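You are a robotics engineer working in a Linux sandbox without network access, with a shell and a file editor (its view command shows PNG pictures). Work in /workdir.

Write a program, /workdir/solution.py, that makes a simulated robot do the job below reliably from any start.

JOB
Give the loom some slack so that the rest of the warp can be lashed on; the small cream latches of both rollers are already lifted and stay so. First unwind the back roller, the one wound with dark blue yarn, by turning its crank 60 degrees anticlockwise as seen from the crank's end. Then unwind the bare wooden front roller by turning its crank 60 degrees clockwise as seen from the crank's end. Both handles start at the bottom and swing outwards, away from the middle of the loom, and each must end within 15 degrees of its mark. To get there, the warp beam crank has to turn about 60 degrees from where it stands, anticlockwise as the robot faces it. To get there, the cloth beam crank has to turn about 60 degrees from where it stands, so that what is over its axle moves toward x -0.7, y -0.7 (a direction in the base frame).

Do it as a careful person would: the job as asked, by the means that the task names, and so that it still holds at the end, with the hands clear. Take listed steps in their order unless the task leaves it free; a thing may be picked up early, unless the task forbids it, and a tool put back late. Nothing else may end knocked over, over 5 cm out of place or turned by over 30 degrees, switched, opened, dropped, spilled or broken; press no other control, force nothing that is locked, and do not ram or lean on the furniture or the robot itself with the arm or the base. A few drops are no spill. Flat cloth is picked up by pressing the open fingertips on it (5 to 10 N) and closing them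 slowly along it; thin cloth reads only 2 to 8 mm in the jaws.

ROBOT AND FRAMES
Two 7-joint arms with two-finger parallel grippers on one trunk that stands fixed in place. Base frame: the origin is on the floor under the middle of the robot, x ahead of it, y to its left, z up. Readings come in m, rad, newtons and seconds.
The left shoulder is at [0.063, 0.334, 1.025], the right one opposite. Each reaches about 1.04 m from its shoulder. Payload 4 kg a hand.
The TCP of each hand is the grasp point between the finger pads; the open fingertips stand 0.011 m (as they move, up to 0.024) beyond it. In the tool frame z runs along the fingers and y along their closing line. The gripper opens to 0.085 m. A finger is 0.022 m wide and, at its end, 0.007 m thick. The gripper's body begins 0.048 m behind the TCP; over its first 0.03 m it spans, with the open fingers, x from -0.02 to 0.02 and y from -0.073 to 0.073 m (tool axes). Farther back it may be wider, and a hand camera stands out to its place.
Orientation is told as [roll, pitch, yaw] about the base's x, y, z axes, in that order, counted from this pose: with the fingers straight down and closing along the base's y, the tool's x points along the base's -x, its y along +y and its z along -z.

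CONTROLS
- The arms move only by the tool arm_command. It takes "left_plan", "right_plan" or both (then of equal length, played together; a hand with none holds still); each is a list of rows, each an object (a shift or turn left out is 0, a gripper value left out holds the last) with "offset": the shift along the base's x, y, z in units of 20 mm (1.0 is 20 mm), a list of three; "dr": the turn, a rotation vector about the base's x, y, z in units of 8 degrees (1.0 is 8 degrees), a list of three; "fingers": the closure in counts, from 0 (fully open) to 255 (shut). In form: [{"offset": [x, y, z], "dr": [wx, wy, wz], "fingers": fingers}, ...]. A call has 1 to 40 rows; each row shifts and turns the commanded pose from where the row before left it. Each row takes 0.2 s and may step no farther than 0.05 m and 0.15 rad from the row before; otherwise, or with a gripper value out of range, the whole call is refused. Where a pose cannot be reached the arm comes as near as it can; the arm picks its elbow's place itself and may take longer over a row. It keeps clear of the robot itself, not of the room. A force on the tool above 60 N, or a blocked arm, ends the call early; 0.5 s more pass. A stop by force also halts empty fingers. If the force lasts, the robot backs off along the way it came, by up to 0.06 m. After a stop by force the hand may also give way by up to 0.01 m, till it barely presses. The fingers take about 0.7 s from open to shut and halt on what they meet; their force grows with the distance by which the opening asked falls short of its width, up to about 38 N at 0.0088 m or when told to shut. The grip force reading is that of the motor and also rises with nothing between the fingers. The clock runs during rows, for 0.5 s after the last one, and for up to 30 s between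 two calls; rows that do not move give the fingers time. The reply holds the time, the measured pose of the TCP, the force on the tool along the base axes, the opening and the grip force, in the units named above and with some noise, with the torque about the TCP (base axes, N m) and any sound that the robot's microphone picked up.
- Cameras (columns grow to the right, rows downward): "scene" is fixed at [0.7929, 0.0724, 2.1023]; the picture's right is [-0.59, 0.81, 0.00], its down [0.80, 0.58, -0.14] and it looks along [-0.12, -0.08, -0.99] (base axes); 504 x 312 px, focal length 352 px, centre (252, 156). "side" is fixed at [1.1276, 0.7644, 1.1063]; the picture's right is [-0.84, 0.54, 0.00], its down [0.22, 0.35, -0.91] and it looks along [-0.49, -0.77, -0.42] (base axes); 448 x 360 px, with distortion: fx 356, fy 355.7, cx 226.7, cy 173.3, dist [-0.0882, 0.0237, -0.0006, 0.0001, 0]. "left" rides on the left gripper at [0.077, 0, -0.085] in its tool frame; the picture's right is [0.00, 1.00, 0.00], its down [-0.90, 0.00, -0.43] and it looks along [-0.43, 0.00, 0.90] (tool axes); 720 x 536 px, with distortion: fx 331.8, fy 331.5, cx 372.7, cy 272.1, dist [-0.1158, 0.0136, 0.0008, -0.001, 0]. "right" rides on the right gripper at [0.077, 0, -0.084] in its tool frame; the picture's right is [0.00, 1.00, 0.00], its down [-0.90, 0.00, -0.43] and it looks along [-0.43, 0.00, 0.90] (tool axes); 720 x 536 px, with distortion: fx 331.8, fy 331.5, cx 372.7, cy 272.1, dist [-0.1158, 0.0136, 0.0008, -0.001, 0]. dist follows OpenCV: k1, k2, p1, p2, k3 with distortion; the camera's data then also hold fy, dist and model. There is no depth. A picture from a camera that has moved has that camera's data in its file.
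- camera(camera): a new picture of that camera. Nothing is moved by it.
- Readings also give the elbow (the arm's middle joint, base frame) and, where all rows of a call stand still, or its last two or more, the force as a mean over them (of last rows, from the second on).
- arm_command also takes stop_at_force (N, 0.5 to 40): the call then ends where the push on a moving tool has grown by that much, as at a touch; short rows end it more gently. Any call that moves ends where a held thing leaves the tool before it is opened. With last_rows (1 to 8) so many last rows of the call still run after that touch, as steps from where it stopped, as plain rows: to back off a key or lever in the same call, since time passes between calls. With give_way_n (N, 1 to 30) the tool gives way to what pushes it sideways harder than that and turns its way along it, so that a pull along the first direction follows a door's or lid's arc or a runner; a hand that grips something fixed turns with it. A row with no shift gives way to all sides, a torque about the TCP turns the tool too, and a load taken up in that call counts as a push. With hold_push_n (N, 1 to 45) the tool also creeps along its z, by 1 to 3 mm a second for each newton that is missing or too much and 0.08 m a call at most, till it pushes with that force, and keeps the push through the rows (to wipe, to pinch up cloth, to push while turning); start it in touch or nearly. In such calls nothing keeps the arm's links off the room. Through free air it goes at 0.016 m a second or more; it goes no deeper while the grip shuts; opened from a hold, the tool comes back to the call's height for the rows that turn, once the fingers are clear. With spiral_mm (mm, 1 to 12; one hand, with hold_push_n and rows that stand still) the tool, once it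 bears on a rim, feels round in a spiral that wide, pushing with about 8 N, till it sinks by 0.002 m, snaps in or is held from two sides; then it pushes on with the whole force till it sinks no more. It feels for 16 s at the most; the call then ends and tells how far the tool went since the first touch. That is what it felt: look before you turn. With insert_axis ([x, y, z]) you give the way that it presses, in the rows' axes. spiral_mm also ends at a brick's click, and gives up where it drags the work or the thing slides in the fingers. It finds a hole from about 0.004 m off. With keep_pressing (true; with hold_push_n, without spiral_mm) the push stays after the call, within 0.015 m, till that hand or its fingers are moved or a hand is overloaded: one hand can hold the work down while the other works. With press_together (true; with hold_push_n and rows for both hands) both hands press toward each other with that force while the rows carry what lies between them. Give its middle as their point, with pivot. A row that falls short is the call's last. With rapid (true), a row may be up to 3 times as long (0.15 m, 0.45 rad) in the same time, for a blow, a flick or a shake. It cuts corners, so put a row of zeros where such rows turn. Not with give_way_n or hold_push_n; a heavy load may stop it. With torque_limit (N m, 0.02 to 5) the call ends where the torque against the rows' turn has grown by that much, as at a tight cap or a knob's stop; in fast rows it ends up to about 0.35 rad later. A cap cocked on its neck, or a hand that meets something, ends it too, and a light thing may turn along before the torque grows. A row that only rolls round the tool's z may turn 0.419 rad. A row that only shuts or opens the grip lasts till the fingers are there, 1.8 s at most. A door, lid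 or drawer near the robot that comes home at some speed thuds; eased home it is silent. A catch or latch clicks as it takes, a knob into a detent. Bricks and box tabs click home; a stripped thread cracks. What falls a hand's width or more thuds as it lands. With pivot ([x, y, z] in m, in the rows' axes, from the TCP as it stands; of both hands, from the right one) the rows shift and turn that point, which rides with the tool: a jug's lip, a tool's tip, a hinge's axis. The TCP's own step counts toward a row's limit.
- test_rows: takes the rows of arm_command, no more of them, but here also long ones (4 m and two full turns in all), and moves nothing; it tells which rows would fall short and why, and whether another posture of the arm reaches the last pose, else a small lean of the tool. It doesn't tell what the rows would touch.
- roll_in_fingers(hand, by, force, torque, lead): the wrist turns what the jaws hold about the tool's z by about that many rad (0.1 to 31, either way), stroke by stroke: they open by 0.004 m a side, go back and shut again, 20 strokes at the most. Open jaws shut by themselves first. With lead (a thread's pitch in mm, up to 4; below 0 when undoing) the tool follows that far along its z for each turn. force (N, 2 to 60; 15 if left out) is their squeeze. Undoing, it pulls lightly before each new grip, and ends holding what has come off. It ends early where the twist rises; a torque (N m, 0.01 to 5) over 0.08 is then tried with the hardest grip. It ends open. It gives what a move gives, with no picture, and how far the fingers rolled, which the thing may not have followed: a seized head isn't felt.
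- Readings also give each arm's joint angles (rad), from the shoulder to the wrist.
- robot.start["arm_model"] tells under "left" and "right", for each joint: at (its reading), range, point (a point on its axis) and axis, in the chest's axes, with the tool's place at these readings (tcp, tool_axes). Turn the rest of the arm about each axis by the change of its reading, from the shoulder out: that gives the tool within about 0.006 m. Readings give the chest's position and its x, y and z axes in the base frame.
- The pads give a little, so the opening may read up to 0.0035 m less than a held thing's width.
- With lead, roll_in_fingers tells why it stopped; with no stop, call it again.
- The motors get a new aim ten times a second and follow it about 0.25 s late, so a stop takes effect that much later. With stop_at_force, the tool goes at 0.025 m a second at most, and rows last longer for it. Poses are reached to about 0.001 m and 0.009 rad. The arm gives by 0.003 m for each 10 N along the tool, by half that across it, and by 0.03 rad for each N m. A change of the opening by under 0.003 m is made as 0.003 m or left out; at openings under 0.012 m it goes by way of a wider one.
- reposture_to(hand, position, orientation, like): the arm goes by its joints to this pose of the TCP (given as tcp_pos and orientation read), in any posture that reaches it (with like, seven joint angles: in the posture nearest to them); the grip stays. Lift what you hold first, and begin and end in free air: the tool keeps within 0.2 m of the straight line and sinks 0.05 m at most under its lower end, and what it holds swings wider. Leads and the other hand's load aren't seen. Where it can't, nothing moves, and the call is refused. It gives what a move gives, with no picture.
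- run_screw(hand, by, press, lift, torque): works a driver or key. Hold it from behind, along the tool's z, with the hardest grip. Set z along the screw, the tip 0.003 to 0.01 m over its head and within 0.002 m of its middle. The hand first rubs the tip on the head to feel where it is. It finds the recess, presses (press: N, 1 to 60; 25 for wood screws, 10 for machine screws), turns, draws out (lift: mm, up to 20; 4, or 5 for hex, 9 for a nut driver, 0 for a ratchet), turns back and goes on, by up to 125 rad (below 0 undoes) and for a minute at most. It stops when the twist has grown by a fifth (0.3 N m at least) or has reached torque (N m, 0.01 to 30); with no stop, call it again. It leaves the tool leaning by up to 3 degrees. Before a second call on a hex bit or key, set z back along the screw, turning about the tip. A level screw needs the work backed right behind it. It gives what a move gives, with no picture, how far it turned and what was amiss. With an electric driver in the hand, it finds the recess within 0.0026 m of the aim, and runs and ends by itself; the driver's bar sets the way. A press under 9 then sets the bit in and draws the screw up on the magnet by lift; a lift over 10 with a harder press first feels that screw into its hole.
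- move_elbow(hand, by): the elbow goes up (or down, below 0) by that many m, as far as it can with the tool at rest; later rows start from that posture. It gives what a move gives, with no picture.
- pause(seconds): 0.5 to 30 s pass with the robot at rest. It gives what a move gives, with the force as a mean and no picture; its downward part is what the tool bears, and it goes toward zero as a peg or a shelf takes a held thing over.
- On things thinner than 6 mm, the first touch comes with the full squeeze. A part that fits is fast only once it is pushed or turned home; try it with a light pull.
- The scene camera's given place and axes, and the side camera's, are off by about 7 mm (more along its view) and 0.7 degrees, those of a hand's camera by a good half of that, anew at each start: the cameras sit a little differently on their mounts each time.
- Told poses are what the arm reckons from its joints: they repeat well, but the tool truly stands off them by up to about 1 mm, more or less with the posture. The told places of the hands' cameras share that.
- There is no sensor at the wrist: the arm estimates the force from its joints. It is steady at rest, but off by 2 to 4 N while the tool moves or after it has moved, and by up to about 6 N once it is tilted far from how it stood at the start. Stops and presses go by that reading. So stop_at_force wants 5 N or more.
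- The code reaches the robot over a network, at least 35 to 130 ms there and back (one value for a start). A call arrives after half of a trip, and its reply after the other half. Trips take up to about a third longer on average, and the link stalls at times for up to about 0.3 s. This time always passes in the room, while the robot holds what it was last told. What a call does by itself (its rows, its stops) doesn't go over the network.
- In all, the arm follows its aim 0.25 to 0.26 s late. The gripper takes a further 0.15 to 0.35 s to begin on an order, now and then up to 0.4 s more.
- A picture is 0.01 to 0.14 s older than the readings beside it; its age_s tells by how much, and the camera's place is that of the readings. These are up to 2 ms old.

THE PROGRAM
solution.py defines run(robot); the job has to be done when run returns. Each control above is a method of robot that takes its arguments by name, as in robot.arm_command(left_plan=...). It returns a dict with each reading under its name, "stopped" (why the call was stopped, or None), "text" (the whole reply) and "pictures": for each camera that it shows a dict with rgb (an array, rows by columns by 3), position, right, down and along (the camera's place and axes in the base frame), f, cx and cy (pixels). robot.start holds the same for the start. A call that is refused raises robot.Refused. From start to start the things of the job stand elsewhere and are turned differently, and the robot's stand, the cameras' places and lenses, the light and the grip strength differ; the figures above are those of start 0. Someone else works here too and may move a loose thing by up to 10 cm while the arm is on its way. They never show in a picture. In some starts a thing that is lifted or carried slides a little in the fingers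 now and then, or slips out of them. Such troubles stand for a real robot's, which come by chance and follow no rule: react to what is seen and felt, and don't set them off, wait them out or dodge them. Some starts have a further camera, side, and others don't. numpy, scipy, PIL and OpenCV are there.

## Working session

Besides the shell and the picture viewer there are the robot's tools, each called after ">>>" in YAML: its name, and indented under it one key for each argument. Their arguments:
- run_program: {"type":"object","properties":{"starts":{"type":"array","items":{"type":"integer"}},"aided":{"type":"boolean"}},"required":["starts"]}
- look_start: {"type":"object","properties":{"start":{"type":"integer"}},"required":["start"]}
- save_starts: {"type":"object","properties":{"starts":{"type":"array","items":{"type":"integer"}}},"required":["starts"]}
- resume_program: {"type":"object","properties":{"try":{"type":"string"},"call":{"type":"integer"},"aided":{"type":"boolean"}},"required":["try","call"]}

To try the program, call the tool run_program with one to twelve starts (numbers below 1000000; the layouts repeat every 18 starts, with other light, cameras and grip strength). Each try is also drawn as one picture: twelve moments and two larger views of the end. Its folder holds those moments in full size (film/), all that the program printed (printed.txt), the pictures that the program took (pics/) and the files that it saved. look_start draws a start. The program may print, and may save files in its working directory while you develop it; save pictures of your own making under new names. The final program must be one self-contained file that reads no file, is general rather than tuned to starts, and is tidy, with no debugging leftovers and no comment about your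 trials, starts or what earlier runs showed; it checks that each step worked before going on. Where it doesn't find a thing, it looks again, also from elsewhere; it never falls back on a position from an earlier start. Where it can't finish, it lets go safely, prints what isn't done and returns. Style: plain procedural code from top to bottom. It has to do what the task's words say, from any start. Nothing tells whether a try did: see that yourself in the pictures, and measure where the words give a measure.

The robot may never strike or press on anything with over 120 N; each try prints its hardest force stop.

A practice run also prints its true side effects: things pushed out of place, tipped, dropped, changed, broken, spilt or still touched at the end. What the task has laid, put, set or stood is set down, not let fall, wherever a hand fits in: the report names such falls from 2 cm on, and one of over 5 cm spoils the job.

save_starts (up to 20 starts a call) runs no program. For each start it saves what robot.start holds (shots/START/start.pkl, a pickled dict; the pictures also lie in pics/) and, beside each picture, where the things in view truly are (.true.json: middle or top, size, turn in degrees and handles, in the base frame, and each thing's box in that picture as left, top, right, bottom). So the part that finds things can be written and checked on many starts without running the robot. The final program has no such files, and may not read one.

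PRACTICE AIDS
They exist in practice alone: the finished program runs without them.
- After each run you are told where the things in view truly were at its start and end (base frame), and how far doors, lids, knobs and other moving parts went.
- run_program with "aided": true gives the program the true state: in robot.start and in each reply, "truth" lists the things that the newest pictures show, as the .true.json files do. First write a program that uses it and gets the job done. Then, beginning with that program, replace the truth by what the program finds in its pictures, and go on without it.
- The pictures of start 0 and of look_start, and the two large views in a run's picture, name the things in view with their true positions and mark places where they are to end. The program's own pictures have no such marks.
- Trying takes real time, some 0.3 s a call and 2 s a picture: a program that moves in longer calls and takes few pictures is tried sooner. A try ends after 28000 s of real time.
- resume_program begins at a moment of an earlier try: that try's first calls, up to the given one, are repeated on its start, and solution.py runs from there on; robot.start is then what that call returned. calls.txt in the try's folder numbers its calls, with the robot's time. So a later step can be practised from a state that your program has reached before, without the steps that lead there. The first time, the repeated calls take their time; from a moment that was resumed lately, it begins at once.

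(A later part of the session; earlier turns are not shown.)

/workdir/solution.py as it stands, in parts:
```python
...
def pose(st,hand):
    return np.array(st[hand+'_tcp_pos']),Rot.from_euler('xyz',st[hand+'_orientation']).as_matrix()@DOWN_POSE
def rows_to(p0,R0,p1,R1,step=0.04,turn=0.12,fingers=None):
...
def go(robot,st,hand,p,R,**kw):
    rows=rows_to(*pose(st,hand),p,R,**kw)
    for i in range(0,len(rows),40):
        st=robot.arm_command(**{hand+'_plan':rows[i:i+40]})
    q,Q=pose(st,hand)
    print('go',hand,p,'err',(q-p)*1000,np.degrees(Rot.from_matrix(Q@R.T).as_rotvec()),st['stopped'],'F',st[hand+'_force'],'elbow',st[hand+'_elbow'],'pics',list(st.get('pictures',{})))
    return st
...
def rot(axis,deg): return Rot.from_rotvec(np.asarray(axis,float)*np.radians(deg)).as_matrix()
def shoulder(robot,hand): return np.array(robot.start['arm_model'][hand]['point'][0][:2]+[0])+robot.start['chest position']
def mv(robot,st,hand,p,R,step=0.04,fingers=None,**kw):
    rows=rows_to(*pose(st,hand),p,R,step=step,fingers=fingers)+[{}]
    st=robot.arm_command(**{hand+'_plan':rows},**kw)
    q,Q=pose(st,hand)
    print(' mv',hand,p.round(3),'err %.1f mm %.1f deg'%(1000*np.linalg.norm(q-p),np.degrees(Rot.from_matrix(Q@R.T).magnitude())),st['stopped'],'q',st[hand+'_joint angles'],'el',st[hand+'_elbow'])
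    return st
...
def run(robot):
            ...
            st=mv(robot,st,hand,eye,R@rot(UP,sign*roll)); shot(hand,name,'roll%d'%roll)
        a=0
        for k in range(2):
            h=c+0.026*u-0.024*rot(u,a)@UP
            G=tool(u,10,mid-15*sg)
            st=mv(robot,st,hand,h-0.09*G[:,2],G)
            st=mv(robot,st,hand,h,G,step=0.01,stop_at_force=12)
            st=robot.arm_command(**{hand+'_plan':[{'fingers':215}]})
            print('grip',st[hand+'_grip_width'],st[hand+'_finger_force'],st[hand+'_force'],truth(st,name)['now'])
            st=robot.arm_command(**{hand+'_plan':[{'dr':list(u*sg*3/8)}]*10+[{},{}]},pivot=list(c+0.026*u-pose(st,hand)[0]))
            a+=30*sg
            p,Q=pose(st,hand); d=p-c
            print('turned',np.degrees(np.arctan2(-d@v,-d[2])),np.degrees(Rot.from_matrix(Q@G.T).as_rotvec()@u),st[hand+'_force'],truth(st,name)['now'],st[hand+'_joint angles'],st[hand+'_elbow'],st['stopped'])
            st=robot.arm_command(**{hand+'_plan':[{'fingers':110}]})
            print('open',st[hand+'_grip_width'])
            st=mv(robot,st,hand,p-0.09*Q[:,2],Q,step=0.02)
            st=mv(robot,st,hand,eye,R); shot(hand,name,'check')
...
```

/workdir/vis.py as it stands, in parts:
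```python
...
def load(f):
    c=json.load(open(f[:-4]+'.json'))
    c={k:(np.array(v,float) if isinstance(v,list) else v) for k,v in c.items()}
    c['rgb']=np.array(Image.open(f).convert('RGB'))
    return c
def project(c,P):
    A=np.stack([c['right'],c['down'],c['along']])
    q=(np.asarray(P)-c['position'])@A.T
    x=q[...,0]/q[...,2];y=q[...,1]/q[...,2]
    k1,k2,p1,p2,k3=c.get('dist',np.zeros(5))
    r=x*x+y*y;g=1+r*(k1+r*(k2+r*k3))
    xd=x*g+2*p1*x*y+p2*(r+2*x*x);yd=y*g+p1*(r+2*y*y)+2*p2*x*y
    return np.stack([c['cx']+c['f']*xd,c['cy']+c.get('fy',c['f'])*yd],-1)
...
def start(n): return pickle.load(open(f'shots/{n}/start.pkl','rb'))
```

```bash
cd /workdir; cat > final.py <<'E'
"""Give the loom slack: unwind the back roller, then the front roller, by their cranks.

The overhead camera finds the loom roughly. A hand camera then fits the outline of a
crank from three sides. The hand grips the crank's handle from above and turns with it
round the axle in short strokes; after each stroke the handle's angle is measured again.
Lengths are in metres and angles in degrees, anticlockwise as seen from the crank's end.
"""
import cv2
import numpy as np
from scipy.optimize import least_squares
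from scipy.spatial.transform import Rotation

# The job: name, the axle's distance in front of the back roller, its height, the turn.
ROLLERS = [("back", 0.0, 0.775, 60.0), ("front", 0.585, 0.665, -60.0)]
AIM, TOLERANCE = 4.0, 15.0
LONGEST_STROKE, MOST_STROKES = 34.0, 6

# A crank is a disc with a handle. Profiles: (distance out of the disc's face, radius).
DISC = [(0.0, 0.0306), (-0.0009, 0.0327), (-0.0026, 0.0336),
        (-0.0113, 0.0336), (-0.013, 0.0327), (-0.0139, 0.0306)]
HANDLE = [(0.0038, 0.0052), (0.0096, 0.0068), (0.0172, 0.0082), (0.0277, 0.0092),
          (0.0363, 0.0083), (0.0411, 0.0066), (0.042, 0.0046)]
THROW = 0.024      # from the axle to the handle
GRIP_OUT = 0.026   # from the disc's face to the place where the handle is held

# What is known of a crank is one vector: the middle of the disc's face, the heading of
# the axle, the handle's angle from the bottom, and the hand camera's mounting error.
CENTRE, HEADING, ANGLE, MOUNT = slice(0, 3), 3, 4, slice(5, 11)
# How far a fit may move each of these: in one picture, in several, and after a stroke.
LOOSE_ONE = np.array([0.01, 0.01, 0.01, 1.5, 3] + [1e-6] * 6)
LOOSE_ALL = np.array([0.02, 0.02, 0.002, 1.5, 5, 0.004, 0.004, 0.005, 0.4, 0.4, 0.4])
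LOOSE_ANGLE = np.array([0.001, 0.001, 0.001, 0.3, 30] + [1e-6] * 6)

X, Y, UP = np.eye(3)
FINGERS_DOWN = np.diag([-1.0, 1.0, -1.0])
SIDE = {"left": 1, "right": -1}
WRIST = 0.31                # from the wrist joint to the grasp point
WRIST_RANGE = (0.28, 0.70)  # from the shoulder to the wrist joint, with some reserve
TRAVEL_HEIGHT = 1.02        # clear of the loom and of the things on the tables
LEAN = 10.0                 # the hand leans outwards, which keeps its body off the disc
VIEW, APPROACH = 0.145, 0.09
OPEN, SHUT = 110, 220


class Unfinished(Exception):
    """A step did not work and cannot be put right."""


# ---------------------------------------------------------------- geometry

def turn(axis, degrees):
    return Rotation.from_rotvec(np.radians(degrees) * axis).as_matrix()


def crank_points(crank, local, on_handle):
    """Base-frame places of points on the disc or on the handle; local x is the axle."""
    offset = turn(X, crank[ANGLE]) @ (-THROW * UP)
    return crank[CENTRE] + (local + np.outer(on_handle, offset)) @ turn(UP, crank[HEADING]).T


def crank_guess(origin, heading, ahead, height):
    """A crank with its handle at the bottom, placed from the loom's back crank."""
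    centre = origin + turn(UP, heading) @ (-ahead * Y)
    return np.array([centre[0], centre[1], height, heading] + [0.0] * 7)


def hand_axes(crank, swing):
    """Tool axes over a crank, camera outside, swung from upright about the axle."""
    return turn(UP, crank[HEADING]) @ turn(X, swing) @ turn(Y, LEAN) @ np.diag([1.0, -1.0, -1.0])


def grip_pose(crank, swing, by=0.0, back=0.0):
    """The hand on the handle once both have turned by that much, or drawn back from there."""
    turned = crank.copy()
    turned[ANGLE] += by
    axes = hand_axes(crank, swing + by)
    return crank_points(turned, GRIP_OUT * X, [1])[0] - back * axes[:, 2], axes


def view_pose(crank, swing, roll=0.0):
    axes = hand_axes(crank, swing)
    return crank[CENTRE] - VIEW * axes[:, 2], axes @ turn(UP, roll)


def hover_pose(crank, swing):
    axes = hand_axes(crank, swing)
    return crank[CENTRE] + axes[:, 2] * (TRAVEL_HEIGHT - crank[2]) / axes[2, 2], axes


def shoulder(robot, hand):
    return np.add(robot.start["chest position"], robot.start["arm_model"][hand]["point"][0][:2] + [0])


def usable_swings(robot, hand, crank):
    """The mid-stroke swings at which that hand reaches the crank, the most upright first."""
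    usable = []
    for swing in sorted(range(-30, 31, 5), key=abs):
        poses = [hover_pose(crank, swing), view_pose(crank, swing)]
        poses += [grip_pose(crank, swing + end, back=back)
                  for end in (-LONGEST_STROKE / 2, LONGEST_STROKE / 2) for back in (0, APPROACH)]
        spans = [np.linalg.norm(place - WRIST * axes[:, 2] - shoulder(robot, hand))
                 for place, axes in poses]
        if WRIST_RANGE[0] < min(spans) and max(spans) < WRIST_RANGE[1]:
            usable.append(swing)
    return usable


def choose_hand(robot, crank):
    """The hand that stays most upright; an arm in line with the axle has its last joint at its end."""
    choices = []
    for hand in SIDE:
        way = (shoulder(robot, hand) - crank[CENTRE]) @ turn(UP, crank[HEADING])
        off_line = abs(np.degrees(np.arctan2(way[1], way[0])))
        choices += [(abs(swing) + 2 * max(0, 35 - off_line), hand, swing)
                    for swing in usable_swings(robot, hand, crank)]
    if not choices:
        raise Unfinished("the crank is out of reach")
    return min(choices)[1:]


# ---------------------------------------------------------------- motion

def hand_pose(now, hand):
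    axes = Rotation.from_euler("xyz", now[hand + "_orientation"]).as_matrix() @ FINGERS_DOWN
    return np.array(now[hand + "_tcp_pos"]), axes


def gap(first, second):
    """The shift and the rotation vector (degrees) from one pose to another."""
    return second[0] - first[0], Rotation.from_matrix(second[1] @ first[1].T).as_rotvec(degrees=True)


def rows_through(poses, step=0.04):
    rows = []
    for first, second in zip(poses, poses[1:]):
        shift, twist = gap(first, second)
        count = int(max(np.linalg.norm(shift) / step, np.linalg.norm(twist) / 7)) + 1
        rows += [{"offset": (shift / count / 0.02).tolist(), "dr": (twist / count / 8).tolist()}] * count
    return rows


def play(robot, now, hand, rows, **options):
    """Run the rows and let the arm settle; tell whether they ran to their end."""
    now.update(robot.arm_command(**{hand + "_plan": rows + [{}]}, **options))
    return not now["stopped"]


def is_at(now, hand, pose):
    shift, twist = gap(hand_pose(now, hand), pose)
    return np.linalg.norm(shift) < 0.005 and np.linalg.norm(twist) < 2


def move(robot, now, hand, pose, step=0.04, **options):
    """Go straight to a pose; tell whether the hand got there."""
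    rows = rows_through([hand_pose(now, hand), pose], step)
    return play(robot, now, hand, rows, **options) and is_at(now, hand, pose)


def set_fingers(robot, now, hand, counts):
    """Open or shut the fingers and return their opening."""
    now.update(robot.arm_command(**{hand + "_plan": [{"fingers": counts}]}))
    return now[hand + "_grip_width"]


def rise(robot, now, hand):
    """Draw the hand back along its fingers to the travel height."""
    place, axes = hand_pose(now, hand)
    if place[2] < TRAVEL_HEIGHT - 0.01:
        move(robot, now, hand, (place + axes[:, 2] * (TRAVEL_HEIGHT - place[2]) / axes[2, 2], axes))
    return now[hand + "_tcp_pos"][2] > TRAVEL_HEIGHT - 0.04


def travel(robot, now, hand, pose):
    """Go to a high pose, over everything, and arrive with the elbow up."""
    if not rise(robot, now, hand):
        raise Unfinished(f"the {hand} hand cannot rise")
    place, axes = pose
    way = place - WRIST * axes[:, 2] - shoulder(robot, hand)
    bearing = np.arctan2(way[1], way[0])
    roll = (np.arctan2(axes[1, 0], axes[0, 0]) - bearing + np.pi) % (2 * np.pi) - np.pi
    now.update(robot.reposture_to(
        hand=hand, position=place.tolist(),
        orientation=Rotation.from_matrix(axes @ FINGERS_DOWN).as_euler("xyz").tolist(),
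        like=[-SIDE[hand] * bearing, 0.4, 0.0, 1.6, 0.0, 1.1, -SIDE[hand] * roll]))
    if not is_at(now, hand, pose) and not move(robot, now, hand, pose):
        raise Unfinished(f"the {hand} hand did not get where it was sent")


def park(robot, now, hand, outwards=12, distance=0.30, height=1.08):
    """Hold the hand high and near its shoulder, that many degrees out from straight ahead."""
    bearing = SIDE[hand] * outwards
    place = shoulder(robot, hand) + turn(UP, bearing) @ (distance * X)
    place[2] = height
    travel(robot, now, hand, (place, turn(UP, bearing - 60) @ FINGERS_DOWN))


# ---------------------------------------------------------------- pictures

def snap(robot, camera):
    return robot.camera(camera=camera)["pictures"][camera]


def project(picture, points, mount=np.zeros(6)):
    """Pixels of base-frame points; mount is the camera's error, a shift and a turn."""
    axes = np.stack([picture["right"], picture["down"], picture["along"]])
    seen = ((points - picture["position"]) @ axes.T - mount[:3]) @ turn(mount[3:], 1)
    depth = np.maximum(seen[..., 2], 1e-3)
    x, y = np.clip(seen[..., 0] / depth, -2, 2), np.clip(seen[..., 1] / depth, -2, 2)
    k1, k2, p1, p2, k3 = picture.get("dist", np.zeros(5))
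    r2 = x * x + y * y
    radial = 1 + r2 * (k1 + r2 * (k2 + r2 * k3))
    column = x * radial + 2 * p1 * x * y + p2 * (r2 + 2 * x * x)
    row = y * radial + p1 * (r2 + 2 * y * y) + 2 * p2 * x * y
    return np.stack([picture["cx"] + picture["f"] * column,
                     picture["cy"] + picture.get("fy", picture["f"]) * row], -1)


def sample(image, pixels, outside=0.0):
    return cv2.remap(image, pixels.astype(np.float32), None, cv2.INTER_LINEAR, borderValue=outside)


def warmth(picture, with_light=0.0):
    """High on wood, middling on the floor, low on blue yarn; a colour cast only shifts it."""
    rgb = cv2.GaussianBlur(picture["rgb"].astype(np.float32), (0, 0), 1.0) + 12
    return np.log(rgb[..., 0] / rgb[..., 2]) + with_light * np.log(rgb.mean(2))


# ---------------------------------------------------------------- finding the loom

def loom_pattern():
    """The loom from above as pairs of spots: a warm, light one, a darker one, their height.

    A spot is (inwards along the rollers, towards the front) from the back crank's disc.
    """
    pairs = [(0.12, 0.0, 0.17, 0.0, 0.775)] * 3
    for inwards in np.linspace(0.17, 0.66, 10):
        yarn = [(-0.045, 0.0, 0.775), (0.045, 0.0, 0.775)]
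        heddles = [(0.22, 0.18, 0.80), (0.277, 0.32, 0.80)]
        beams = [(beam, beam + beside, 0.665) for beam in (0.5, 0.585) for beside in (-0.042, 0.042)]
        pairs += [(inwards, light, inwards, dark, height) for light, dark, height in yarn + heddles + beams]
    for ahead, height in ((0.0, 0.775), (0.05, 0.775), (0.1, 0.75), (0.15, 0.735),
                          (0.33, 0.665), (0.38, 0.665), (0.43, 0.665), (0.545, 0.665)):
        frames = [(0.062, 0.10), (0.062, -0.03 if ahead < 0.2 else -0.07), (0.73, 0.69), (0.73, 0.78)]
        pairs += [(light, ahead, dark, ahead, height) for light, dark in frames]
    for _, ahead, height, _ in ROLLERS:
        pairs += [(0.008, ahead + rim, -0.03, ahead + 1.5 * rim, height) for rim in (-0.022, 0.022)] * 2
    return np.array(pairs)


def match_loom(pictures):
    """Try the pattern at every place and heading: the best score, back crank and heading."""
    cell, margin, deep, wide = 0.01, 100, 110, 220
    xs = np.arange(-margin, deep + margin) * cell
    ys = (np.arange(-margin, wide + margin) - wide / 2) * cell
    pairs = loom_pattern()
    tones = [warmth(picture, with_light=0.6) for picture in pictures]
    levels = {}
    for height in set(pairs[:, 4]):
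        level = np.stack(np.broadcast_arrays(xs[:, None], ys, height), -1)
        levels[height] = np.stack([sample(tone, project(picture, level), outside=np.nan)
                                   for picture, tone in zip(pictures, tones)])
    best = (-1.0, None, None)
    for heading in range(0, 360, 2):
        score = np.zeros((deep, wide))
        spots = -pairs[:, :4].reshape(-1, 2, 2) @ turn(UP, heading)[:2, :2].T
        for ((i, j), (k, m)), height in zip(np.rint(spots / cell).astype(int) + margin, pairs[:, 4]):
            level = levels[height]
            step = level[:, i:i + deep, j:j + wide] - level[:, k:k + deep, m:m + wide]
            seen = np.isfinite(step)
            score += np.where(seen, np.clip(step / 0.4, -1, 1), 0).sum(0) / np.maximum(seen.sum(0), 1)
        i, j = np.unravel_index(score.argmax(), score.shape)
        if score[i, j] / len(pairs) > best[0]:
            best = (score[i, j] / len(pairs), np.array([xs[i + margin], ys[j + margin], 0.0]), heading)
    return best


def find_loom(robot, now):
    """The rough place and heading of the back crank: from overhead, or else from the hands."""
    for outwards in (12, 40):
        for hand in SIDE:
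            park(robot, now, hand, outwards)
        score, origin, heading = match_loom([snap(robot, "scene")])
        if score > 0.5:
            return origin, heading
    pictures = []
    for hand in SIDE:
        for outwards in (-45, -5, 35):
            park(robot, now, hand, outwards, distance=0.42, height=1.22)
            picture = snap(robot, hand)
            pictures.append(dict(picture, rgb=picture["rgb"][:int(picture["cy"]) + 25]))
        park(robot, now, hand)
    score, origin, heading = match_loom(pictures)
    if score < 0.4:
        raise Unfinished("the loom was not found")
    return origin, heading


# ---------------------------------------------------------------- measuring a crank

def silhouette(picture, crank, profile, on_handle, count):
    """Evenly spaced points on the outline of one turned part, their pixels and outward normals."""
    ring = np.linspace(0, 2 * np.pi, 72, endpoint=False)
    local = np.array([(out, radius * np.cos(a), radius * np.sin(a)) for out, radius in profile for a in ring])
    pixels = project(picture, crank_points(crank, local, np.full(len(local), on_handle)), crank[MOUNT])
    hull = cv2.convexHull(pixels.astype(np.float32), returnPoints=False)[:, 0]
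    hull = np.append(hull, hull[0])
    length = np.append(0, np.cumsum(np.linalg.norm(np.diff(pixels[hull], axis=0), axis=1)))
    marks = np.linspace(0, length[-1], count, endpoint=False)

    def along(values, at):
        return np.stack([np.interp(at % length[-1], length, column) for column in values[hull].T], 1)

    tangent = along(pixels, marks + 1) - along(pixels, marks - 1)
    normal = tangent[:, ::-1] * [1, -1] / np.linalg.norm(tangent, axis=1, keepdims=True)
    return along(local, marks), along(pixels, marks), normal


def outline(picture, crank):
    """The crank's visible outline: local points, which of them are the handle's, and normals."""
    disc, disc_pixels, disc_normal = silhouette(picture, crank, DISC, False, 60)
    handle, handle_pixels, handle_normal = silhouette(picture, crank, HANDLE, True, 40)
    cover = handle_pixels.astype(np.float32)
    free = np.array([cv2.pointPolygonTest(cover, tuple(pixel), True) < -2 for pixel in disc_pixels])
    past_neck = handle[:, 0] > 0.008
    local = np.vstack([disc[free], handle[past_neck]])
    return local, np.arange(len(local)) >= free.sum(), np.vstack([disc_normal[free], handle_normal[past_neck]])


def outline_scores(picture, warm, crank, shifts):
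    """For each shift of the crank, how much warmer the picture is inside its outline (-1 to 1)."""
    local, on_handle, normal = outline(picture, crank)
    pixels = project(picture, crank_points(crank, local, on_handle) + shifts[:, None], crank[MOUNT])
    step = np.clip((sample(warm, pixels - 2 * normal) - sample(warm, pixels + 2 * normal)) / 0.25, -1, 1)
    return (step[:, on_handle].mean(1) + step[:, ~on_handle].mean(1)) / 2


def find_edges(picture, crank, reach):
    """The strongest colour edge within reach (pixels) of each point of the outline."""
    local, on_handle, normal = outline(picture, crank)
    smooth = cv2.GaussianBlur(picture["rgb"].astype(np.float32) / 255, (0, 0), 0.8)
    lab = cv2.cvtColor(smooth, cv2.COLOR_RGB2Lab) * np.float32([0.6, 1, 1])
    steps = np.arange(-reach, reach + 0.01, 0.25)
    pixels = project(picture, crank_points(crank, local, on_handle), crank[MOUNT])
    lines = pixels[:, None] + steps[:, None] * normal[:, None]
    strength = np.linalg.norm(sample(lab, lines + normal[:, None]) - sample(lab, lines - normal[:, None]), axis=2)
    peak = (strength * np.exp(-0.3 * (steps / reach) ** 2)).argmax(1)
    return picture, local, on_handle, normal, pixels + steps[peak, None] * normal


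def misses(crank, edge_sets):
    """How many pixels the crank's outline lies off each of the edges."""
    return np.concatenate([
        ((project(picture, crank_points(crank, local, on_handle), crank[MOUNT]) - found) * normal).sum(1)
        for picture, local, on_handle, normal, found in edge_sets])


def fit(crank, edge_sets, looseness):
    """The crank that suits the edges best, and whether most of them lie on its outline."""
    def residuals(change):
        miss = misses(crank + change * looseness, edge_sets)
        return np.append(0.3 * miss / (1 + (miss / 0.7) ** 2) ** 0.35, change)

    fitted = crank + least_squares(residuals, np.zeros(len(crank))).x * looseness
    close = np.abs(misses(fitted, edge_sets)) < 1
    on_handle = np.concatenate([edges[2] for edges in edge_sets])
    return fitted, min(close[on_handle].mean(), close[~on_handle].mean()) > 0.6


def snap_to_edges(picture, crank, looseness):
    """Draw a nearly right outline onto the picture's edges: the crank and its edges, or None."""
    for reach in (6, 4, 3):
        edges = find_edges(picture, crank, reach)
        crank, good = fit(crank, [edges], looseness)
    return (crank, edges) if good else None


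def match_crank(picture, crank, span):
    """Search the picture for the crank within span of where it is expected."""
    grid = np.arange(-span, span + 0.001, 0.002)
    shifts = np.array([(x, y, 0.0) for x in grid for y in grid])
    scores = outline_scores(picture, warmth(picture), crank, shifts)
    if scores.max() < 0.55:
        return None
    shifted = crank.copy()
    shifted[CENTRE] += shifts[scores.argmax()]
    return snap_to_edges(picture, shifted, LOOSE_ONE)


def match_angle(picture, crank):
    """Search the picture for the handle all round the disc."""
    warm = warmth(picture)
    trials = np.tile(crank, (120, 1))
    trials[:, ANGLE] = np.arange(-180, 180, 3)
    scores = np.array([outline_scores(picture, warm, trial, np.zeros((1, 3)))[0] for trial in trials])
    if scores.max() < 0.55:
        return None
    return snap_to_edges(picture, trials[scores.argmax()], LOOSE_ANGLE)


def look(robot, now, hand, crank, swing, roll):
    """A close picture of the crank, with the hand rolled the way in which its last joint has room."""
    room = -SIDE[hand] * np.sign(now[hand + "_joint angles"][6])
    if not move(robot, now, hand, view_pose(crank, swing, room * roll)):
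        raise Unfinished("the hand cannot get over the crank")
    return snap(robot, hand)


def spot_crank(robot, now, hand, guess, swing):
    """Find the crank from the travel height, shifting the search if it is not where expected."""
    for aside in (0 * X, 0.07 * X, -0.07 * X, 0.07 * Y, -0.07 * Y):
        expected = guess.copy()
        expected[CENTRE] += turn(UP, guess[HEADING]) @ aside
        travel(robot, now, hand, hover_pose(expected, swing))
        match = match_crank(snap(robot, hand), expected, span=0.07)
        if match:
            guess = guess.copy()
            guess[:2] = match[0][:2]
            return guess
    raise Unfinished("the crank was not found")


def survey_crank(robot, now, hand, crank, swing):
    """Fit the crank in close pictures from three sides, which also shows the camera's error."""
    edge_sets = []
    for roll in (90, 45, 0, 22, 68, 110):
        match = match_crank(look(robot, now, hand, crank, swing, roll), crank, span=0.03)
        if match:
            edge_sets.append(match[1])
        if len(edge_sets) >= 3:
            fitted, good = fit(crank, edge_sets, LOOSE_ALL)
            if good:
                return fitted
    raise Unfinished("the crank could not be measured")


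def read_angle(robot, now, hand, crank, swing):
    for roll in (0, 45, 90):
        match = match_angle(look(robot, now, hand, crank, swing, roll), crank)
        if match:
            return match[0][ANGLE]
    raise Unfinished("the handle could not be seen")


# ---------------------------------------------------------------- turning a crank

def plan_stroke(robot, now, hand, crank, by):
    """Poses for one stroke that the arm can follow: above the handle, then along its arc."""
    for swing in usable_swings(robot, hand, crank):
        above = grip_pose(crank, swing - by / 2, back=APPROACH)
        arc = [grip_pose(crank, swing - by / 2, part) for part in np.linspace(0, by, 11)]
        rows = rows_through([hand_pose(now, hand), above] + arc)
        if f"{hand} hand would fall short" not in robot.test_rows(**{hand + "_plan": rows}):
            return above, arc
    raise Unfinished("the arm cannot follow the handle")


def let_go(robot, now, hand):
    """Open the fingers and draw them straight back off the handle."""
    if not any(set_fingers(robot, now, hand, OPEN) > 0.04 for _ in range(2)):
        raise Unfinished("the fingers do not open")
    place, axes = hand_pose(now, hand)
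    if not move(robot, now, hand, (place - APPROACH * axes[:, 2], axes), step=0.02):
        raise Unfinished("the hand cannot get clear of the handle")


def stroke(robot, now, hand, crank, by):
    """Grip the handle and turn with it; a touch on the way in or a false grip ends the stroke."""
    above, arc = plan_stroke(robot, now, hand, crank, by)
    if not move(robot, now, hand, above):
        raise Unfinished("the hand cannot get above the handle")
    arrived = move(robot, now, hand, arc[0], step=0.01, stop_at_force=12)
    held = arrived and 0.013 < set_fingers(robot, now, hand, SHUT) < 0.024
    if held and not play(robot, now, hand, rows_through(arc), stop_at_force=35):
        raise Unfinished("the crank is blocked")
    let_go(robot, now, hand)


def unwind(robot, now, hand, guess, swing, by):
    """Turn one crank by that much; return the crank as measured and how far it has turned."""
    crank = spot_crank(robot, now, hand, guess, swing)
    swing = (usable_swings(robot, hand, crank) + [swing])[0]
    set_fingers(robot, now, hand, OPEN)
    crank = survey_crank(robot, now, hand, crank, swing)
    begin, turned = crank[ANGLE], 0.0
    for _ in range(MOST_STROKES):
        rest = by - turned
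        stroke(robot, now, hand, crank, rest / np.ceil(abs(rest) / LONGEST_STROKE))
        crank[ANGLE] = read_angle(robot, now, hand, crank, swing)
        turned = crank[ANGLE] - begin
        if abs(by - turned) < AIM:
            break
    if abs(by - turned) > TOLERANCE:
        raise Unfinished(f"the crank turned by {turned:.0f} degrees instead of {by:.0f}")
    return crank, turned


def withdraw(robot, now):
    """After a failure: let go of whatever is held and lift both hands clear."""
    for hand in SIDE:
        try:
            now.update(robot.pause(seconds=0.5))
            if set_fingers(robot, now, hand, OPEN) > 0.04:
                rise(robot, now, hand)
        except robot.Refused as refusal:
            print(f"The {hand} hand could not be lifted: {refusal}")


def run(robot):
    now = dict(robot.start)
    to_do = [name for name, *_ in ROLLERS]
    try:
        origin, heading = find_loom(robot, now)
        for name, ahead, height, by in ROLLERS:
            guess = crank_guess(origin, heading, ahead, height)
            hand, swing = choose_hand(robot, guess)
            other = "left" if hand == "right" else "right"
            if np.linalg.norm((hand_pose(now, other)[0] - guess[CENTRE])[:2]) < 0.4:
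                park(robot, now, other, outwards=65, distance=0.40)
            crank, turned = unwind(robot, now, hand, guess, swing, by)
            print(f"The {name} roller is unwound by {abs(turned):.0f} degrees.")
            to_do.remove(name)
            park(robot, now, hand)
            heading = crank[HEADING]
            origin = crank[CENTRE] + turn(UP, heading) @ (ahead * Y)
    except (Unfinished, robot.Refused) as trouble:
        withdraw(robot, now)
        print(f"Stopped: {trouble}. Rollers not unwound: {', '.join(to_do) or 'none'}.")
E
cat > devtail.py <<'E'


# ---- development logging
import sys, os
np.set_printoptions(precision=4, suppress=True, linewidth=200)
def _wrap(name, show):
    f = globals()[name]
    def g(*a, **k):
        r = f(*a, **k)
        t = show(r, *a, **k)
        if t: LOG.append('%s %s' % (name, t))
        return r
    globals()[name] = g
LOG = []
def _q(crank, es):
    c = np.abs(misses(crank, es)) < 1; h = np.concatenate([e[2] for e in es])
    return 'q %.2f %.2f' % (c[h].mean(), c[~h].mean())
_wrap('match_loom', lambda r, p: str(r))
_wrap('choose_hand', lambda r, *a: str(r))
_wrap('outline_scores', lambda r, *a: 'score %.2f' % r.max() if len(r) > 1 else None)
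_wrap('match_crank', lambda r, *a, **k: 'NONE' if r is None else _q(r[0], [r[1]]))
_wrap('match_angle', lambda r, p, c: 'NONE' if r is None else _q(r[0], [r[1]]) + ' s %.2f angle %.1f' % (outline_scores(p, warmth(p), r[0], np.zeros((1, 3)))[0], r[0][4]))
_wrap('fit', lambda r, c, es, l: _q(r[0], es) + ' ' + str(r[0]) if len(es) > 1 else None)
_wrap('play', lambda r, robot, now, hand, rows, **k: '%s %s F %s w %s' % (k, now['stopped'], now[hand + '_force'], now[hand + '_grip_width']) if k or not r else None)
_wrap('move', lambda r, *a, **k: None if r else 'NOT ARRIVED')
_run = run
def run(robot):
    try: _run(robot)
    finally: open('log.txt', 'w').write('\n'.join(LOG) + '\n')
E
cat final.py devtail.py > solution.py
python3 - <<'E'
import final as F, pickle, glob, numpy as np, time
from vis import true_loom,start
for f in sorted(glob.glob('runs/007*/log.pkl')):
    L=pickle.load(open(f,'rb'));t0=time.time()
    print(f,F.match_loom([L[0]['pic']]),L[1]['c'],round(time.time()-t0,1))
    class R: pass
    R.start=start(int(f.split('start')[1].split('/')[0]))
    for k in (1,7):
        E=L[k:k+6];c=E[0]['c'];u=E[0]['u'];g=np.r_[c+[0.03,-0.02,0],np.degrees(np.arctan2(u[1],u[0]))+1,np.zeros(7)]
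        m=F.match_crank(E[0]['pic'],g,0.07);g[:2]=m[0][:2]
        x,ok=F.fit(g,[F.match_crank(e['pic'],g,0.03)[1] for e in E[1:4]],F.LOOSE_ALL)
        print('  ',F.choose_hand(R,x),ok,((x[:3]-c)*1000).round(1),x[3:5].round(1),[round(abs(F.match_angle(e['pic'],x)[0][4])-abs(e['now']),1) for e in E[4:]],round(time.time()-t0,1))
E
```

```text
runs/007_start17/log.pkl (np.float64(0.8907762087457548), array([ 0.26, -0.01,  0.  ]), 136) [ 0.268 -0.021  0.775] 2.0
   ('right', 0) True [-0.4  0.6  0.1] [135.6  -0. ] [np.float64(-0.3), np.float64(-0.4)] 3.0
   ('left', 0) True [-1.1  0.2  0.3] [135.4  -0.2] [np.float64(-0.1), np.float64(0.1)] 3.9
runs/007_start27/log.pkl (np.float64(0.9320947290436039), array([ 0.4 , -0.08,  0.  ]), 136) [ 0.409 -0.091  0.775] 2.0
   ('right', 0) True [-0.4 -0.2 -0.6] [135.5  -0.4] [np.float64(-0.3), np.float64(-0.7)] 2.9
   ('left', -20) True [-1.2  0.4  2.4] [135.6  -0.9] [np.float64(1.1), np.float64(1.0)] 3.8
runs/007_start3/log.pkl (np.float64(0.7184394510780893), array([0.39, 0.23, 0.  ]), 180) [0.404 0.225 0.775] 2.0
   ('right', -5) True [-0.1 -0.6 -0.6] [-179.7   -0.4] [np.float64(-0.3), np.float64(-0.8)] 2.9
   ('left', 0) True [ 0.7 -0.9  0.1] [-179.7   -0.5] [np.float64(0.4), np.float64(0.0)] 3.8
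runs/007_start4/log.pkl (np.float64(0.8159751659486352), array([ 0.41, -0.17,  0.  ]), 136) [ 0.409 -0.162  0.775] 1.9Traceback (most recent call last):
  File "<stdin>", line 11, in <module>
TypeError: 'NoneType' object is not subscriptable
```

```bash
cd /workdir; cat > dbg.py <<'E'
import final as F, pickle, glob, numpy as np, cv2
from PIL import Image
def draw(pic,x,edges=None,s=5,h=45):
    l,o,n=F.outline(pic,x); px=F.project(pic,F.crank_points(x,l,o),x[5:])
    c=px.mean(0).astype(int)-h
    im=cv2.resize(pic['rgb'][c[1]:c[1]+2*h,c[0]:c[0]+2*h],None,fx=s,fy=s,interpolation=cv2.INTER_CUBIC)
    for p in (px-c)*s+s//2: cv2.circle(im,tuple(np.rint(p).astype(int)),1,(0,255,255),-1)
    if edges:
        for p in (edges[4]-c)*s+s//2: cv2.circle(im,tuple(np.rint(p).astype(int)),2,(255,0,255),-1)
    return im
if __name__=='__main__':
  L=pickle.load(open('runs/007_start4/log.pkl','rb'));ims=[]
  for e in L[1:3]+L[7:8]:
    c=e['c'];u=e['u'];g=np.r_[c+[0.03,-0.02,0],np.degrees(np.arctan2(u[1],u[0]))+1,np.zeros(7)];p=e['pic']
    grid=np.arange(-.07,.071,.002);sh=np.array([(x,y,0) for x in grid for y in grid])
    s=F.outline_scores(p,F.warmth(p),g,sh);g[:3]+=sh[s.argmax()]
    for r in (6,4,3):
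        ed=F.find_edges(p,g,r);g,ok=F.fit(g,[ed],F.LOOSE_ONE)
        m=np.abs(F.misses(g,[ed]))<1
        print(s.max(),ok,m[ed[2]].mean(),m[~ed[2]].mean(),(g[:3]-c)*1000)
    ims.append(draw(p,g,ed,h=55))
  Image.fromarray(np.hstack(ims)).save('m0.png')
E
python3 dbg.py
```

```text
0.7354956 True 0.875 0.9464285714285714 [ 0.8783038  -0.13403782 -1.20640409]
0.7354956 True 1.0 0.9821428571428571 [ 0.76234975 -0.00830993 -0.83171308]
0.7354956 True 1.0 0.9821428571428571 [ 0.6594845   0.11104646 -0.54593631]
0.5315214 True 0.9090909090909091 0.9 [ 2.01093007 -0.40570921  0.18868793]
0.5315214 True 0.96875 0.9166666666666666 [ 2.19735615 -0.16011032  0.60892478]
0.5315214 True 1.0 0.9166666666666666 [ 2.18046287 -0.20813045  0.55267688]
0.7887435 True 0.90625 1.0 [ 3.12883636 -6.16648558 -3.84087522]
0.7887435 True 0.9375 1.0 [ 4.19010395 -5.98939542 -6.00165026]
0.7887435 True 0.96875 1.0 [ 4.90945217 -5.98447305 -7.44361269]
```

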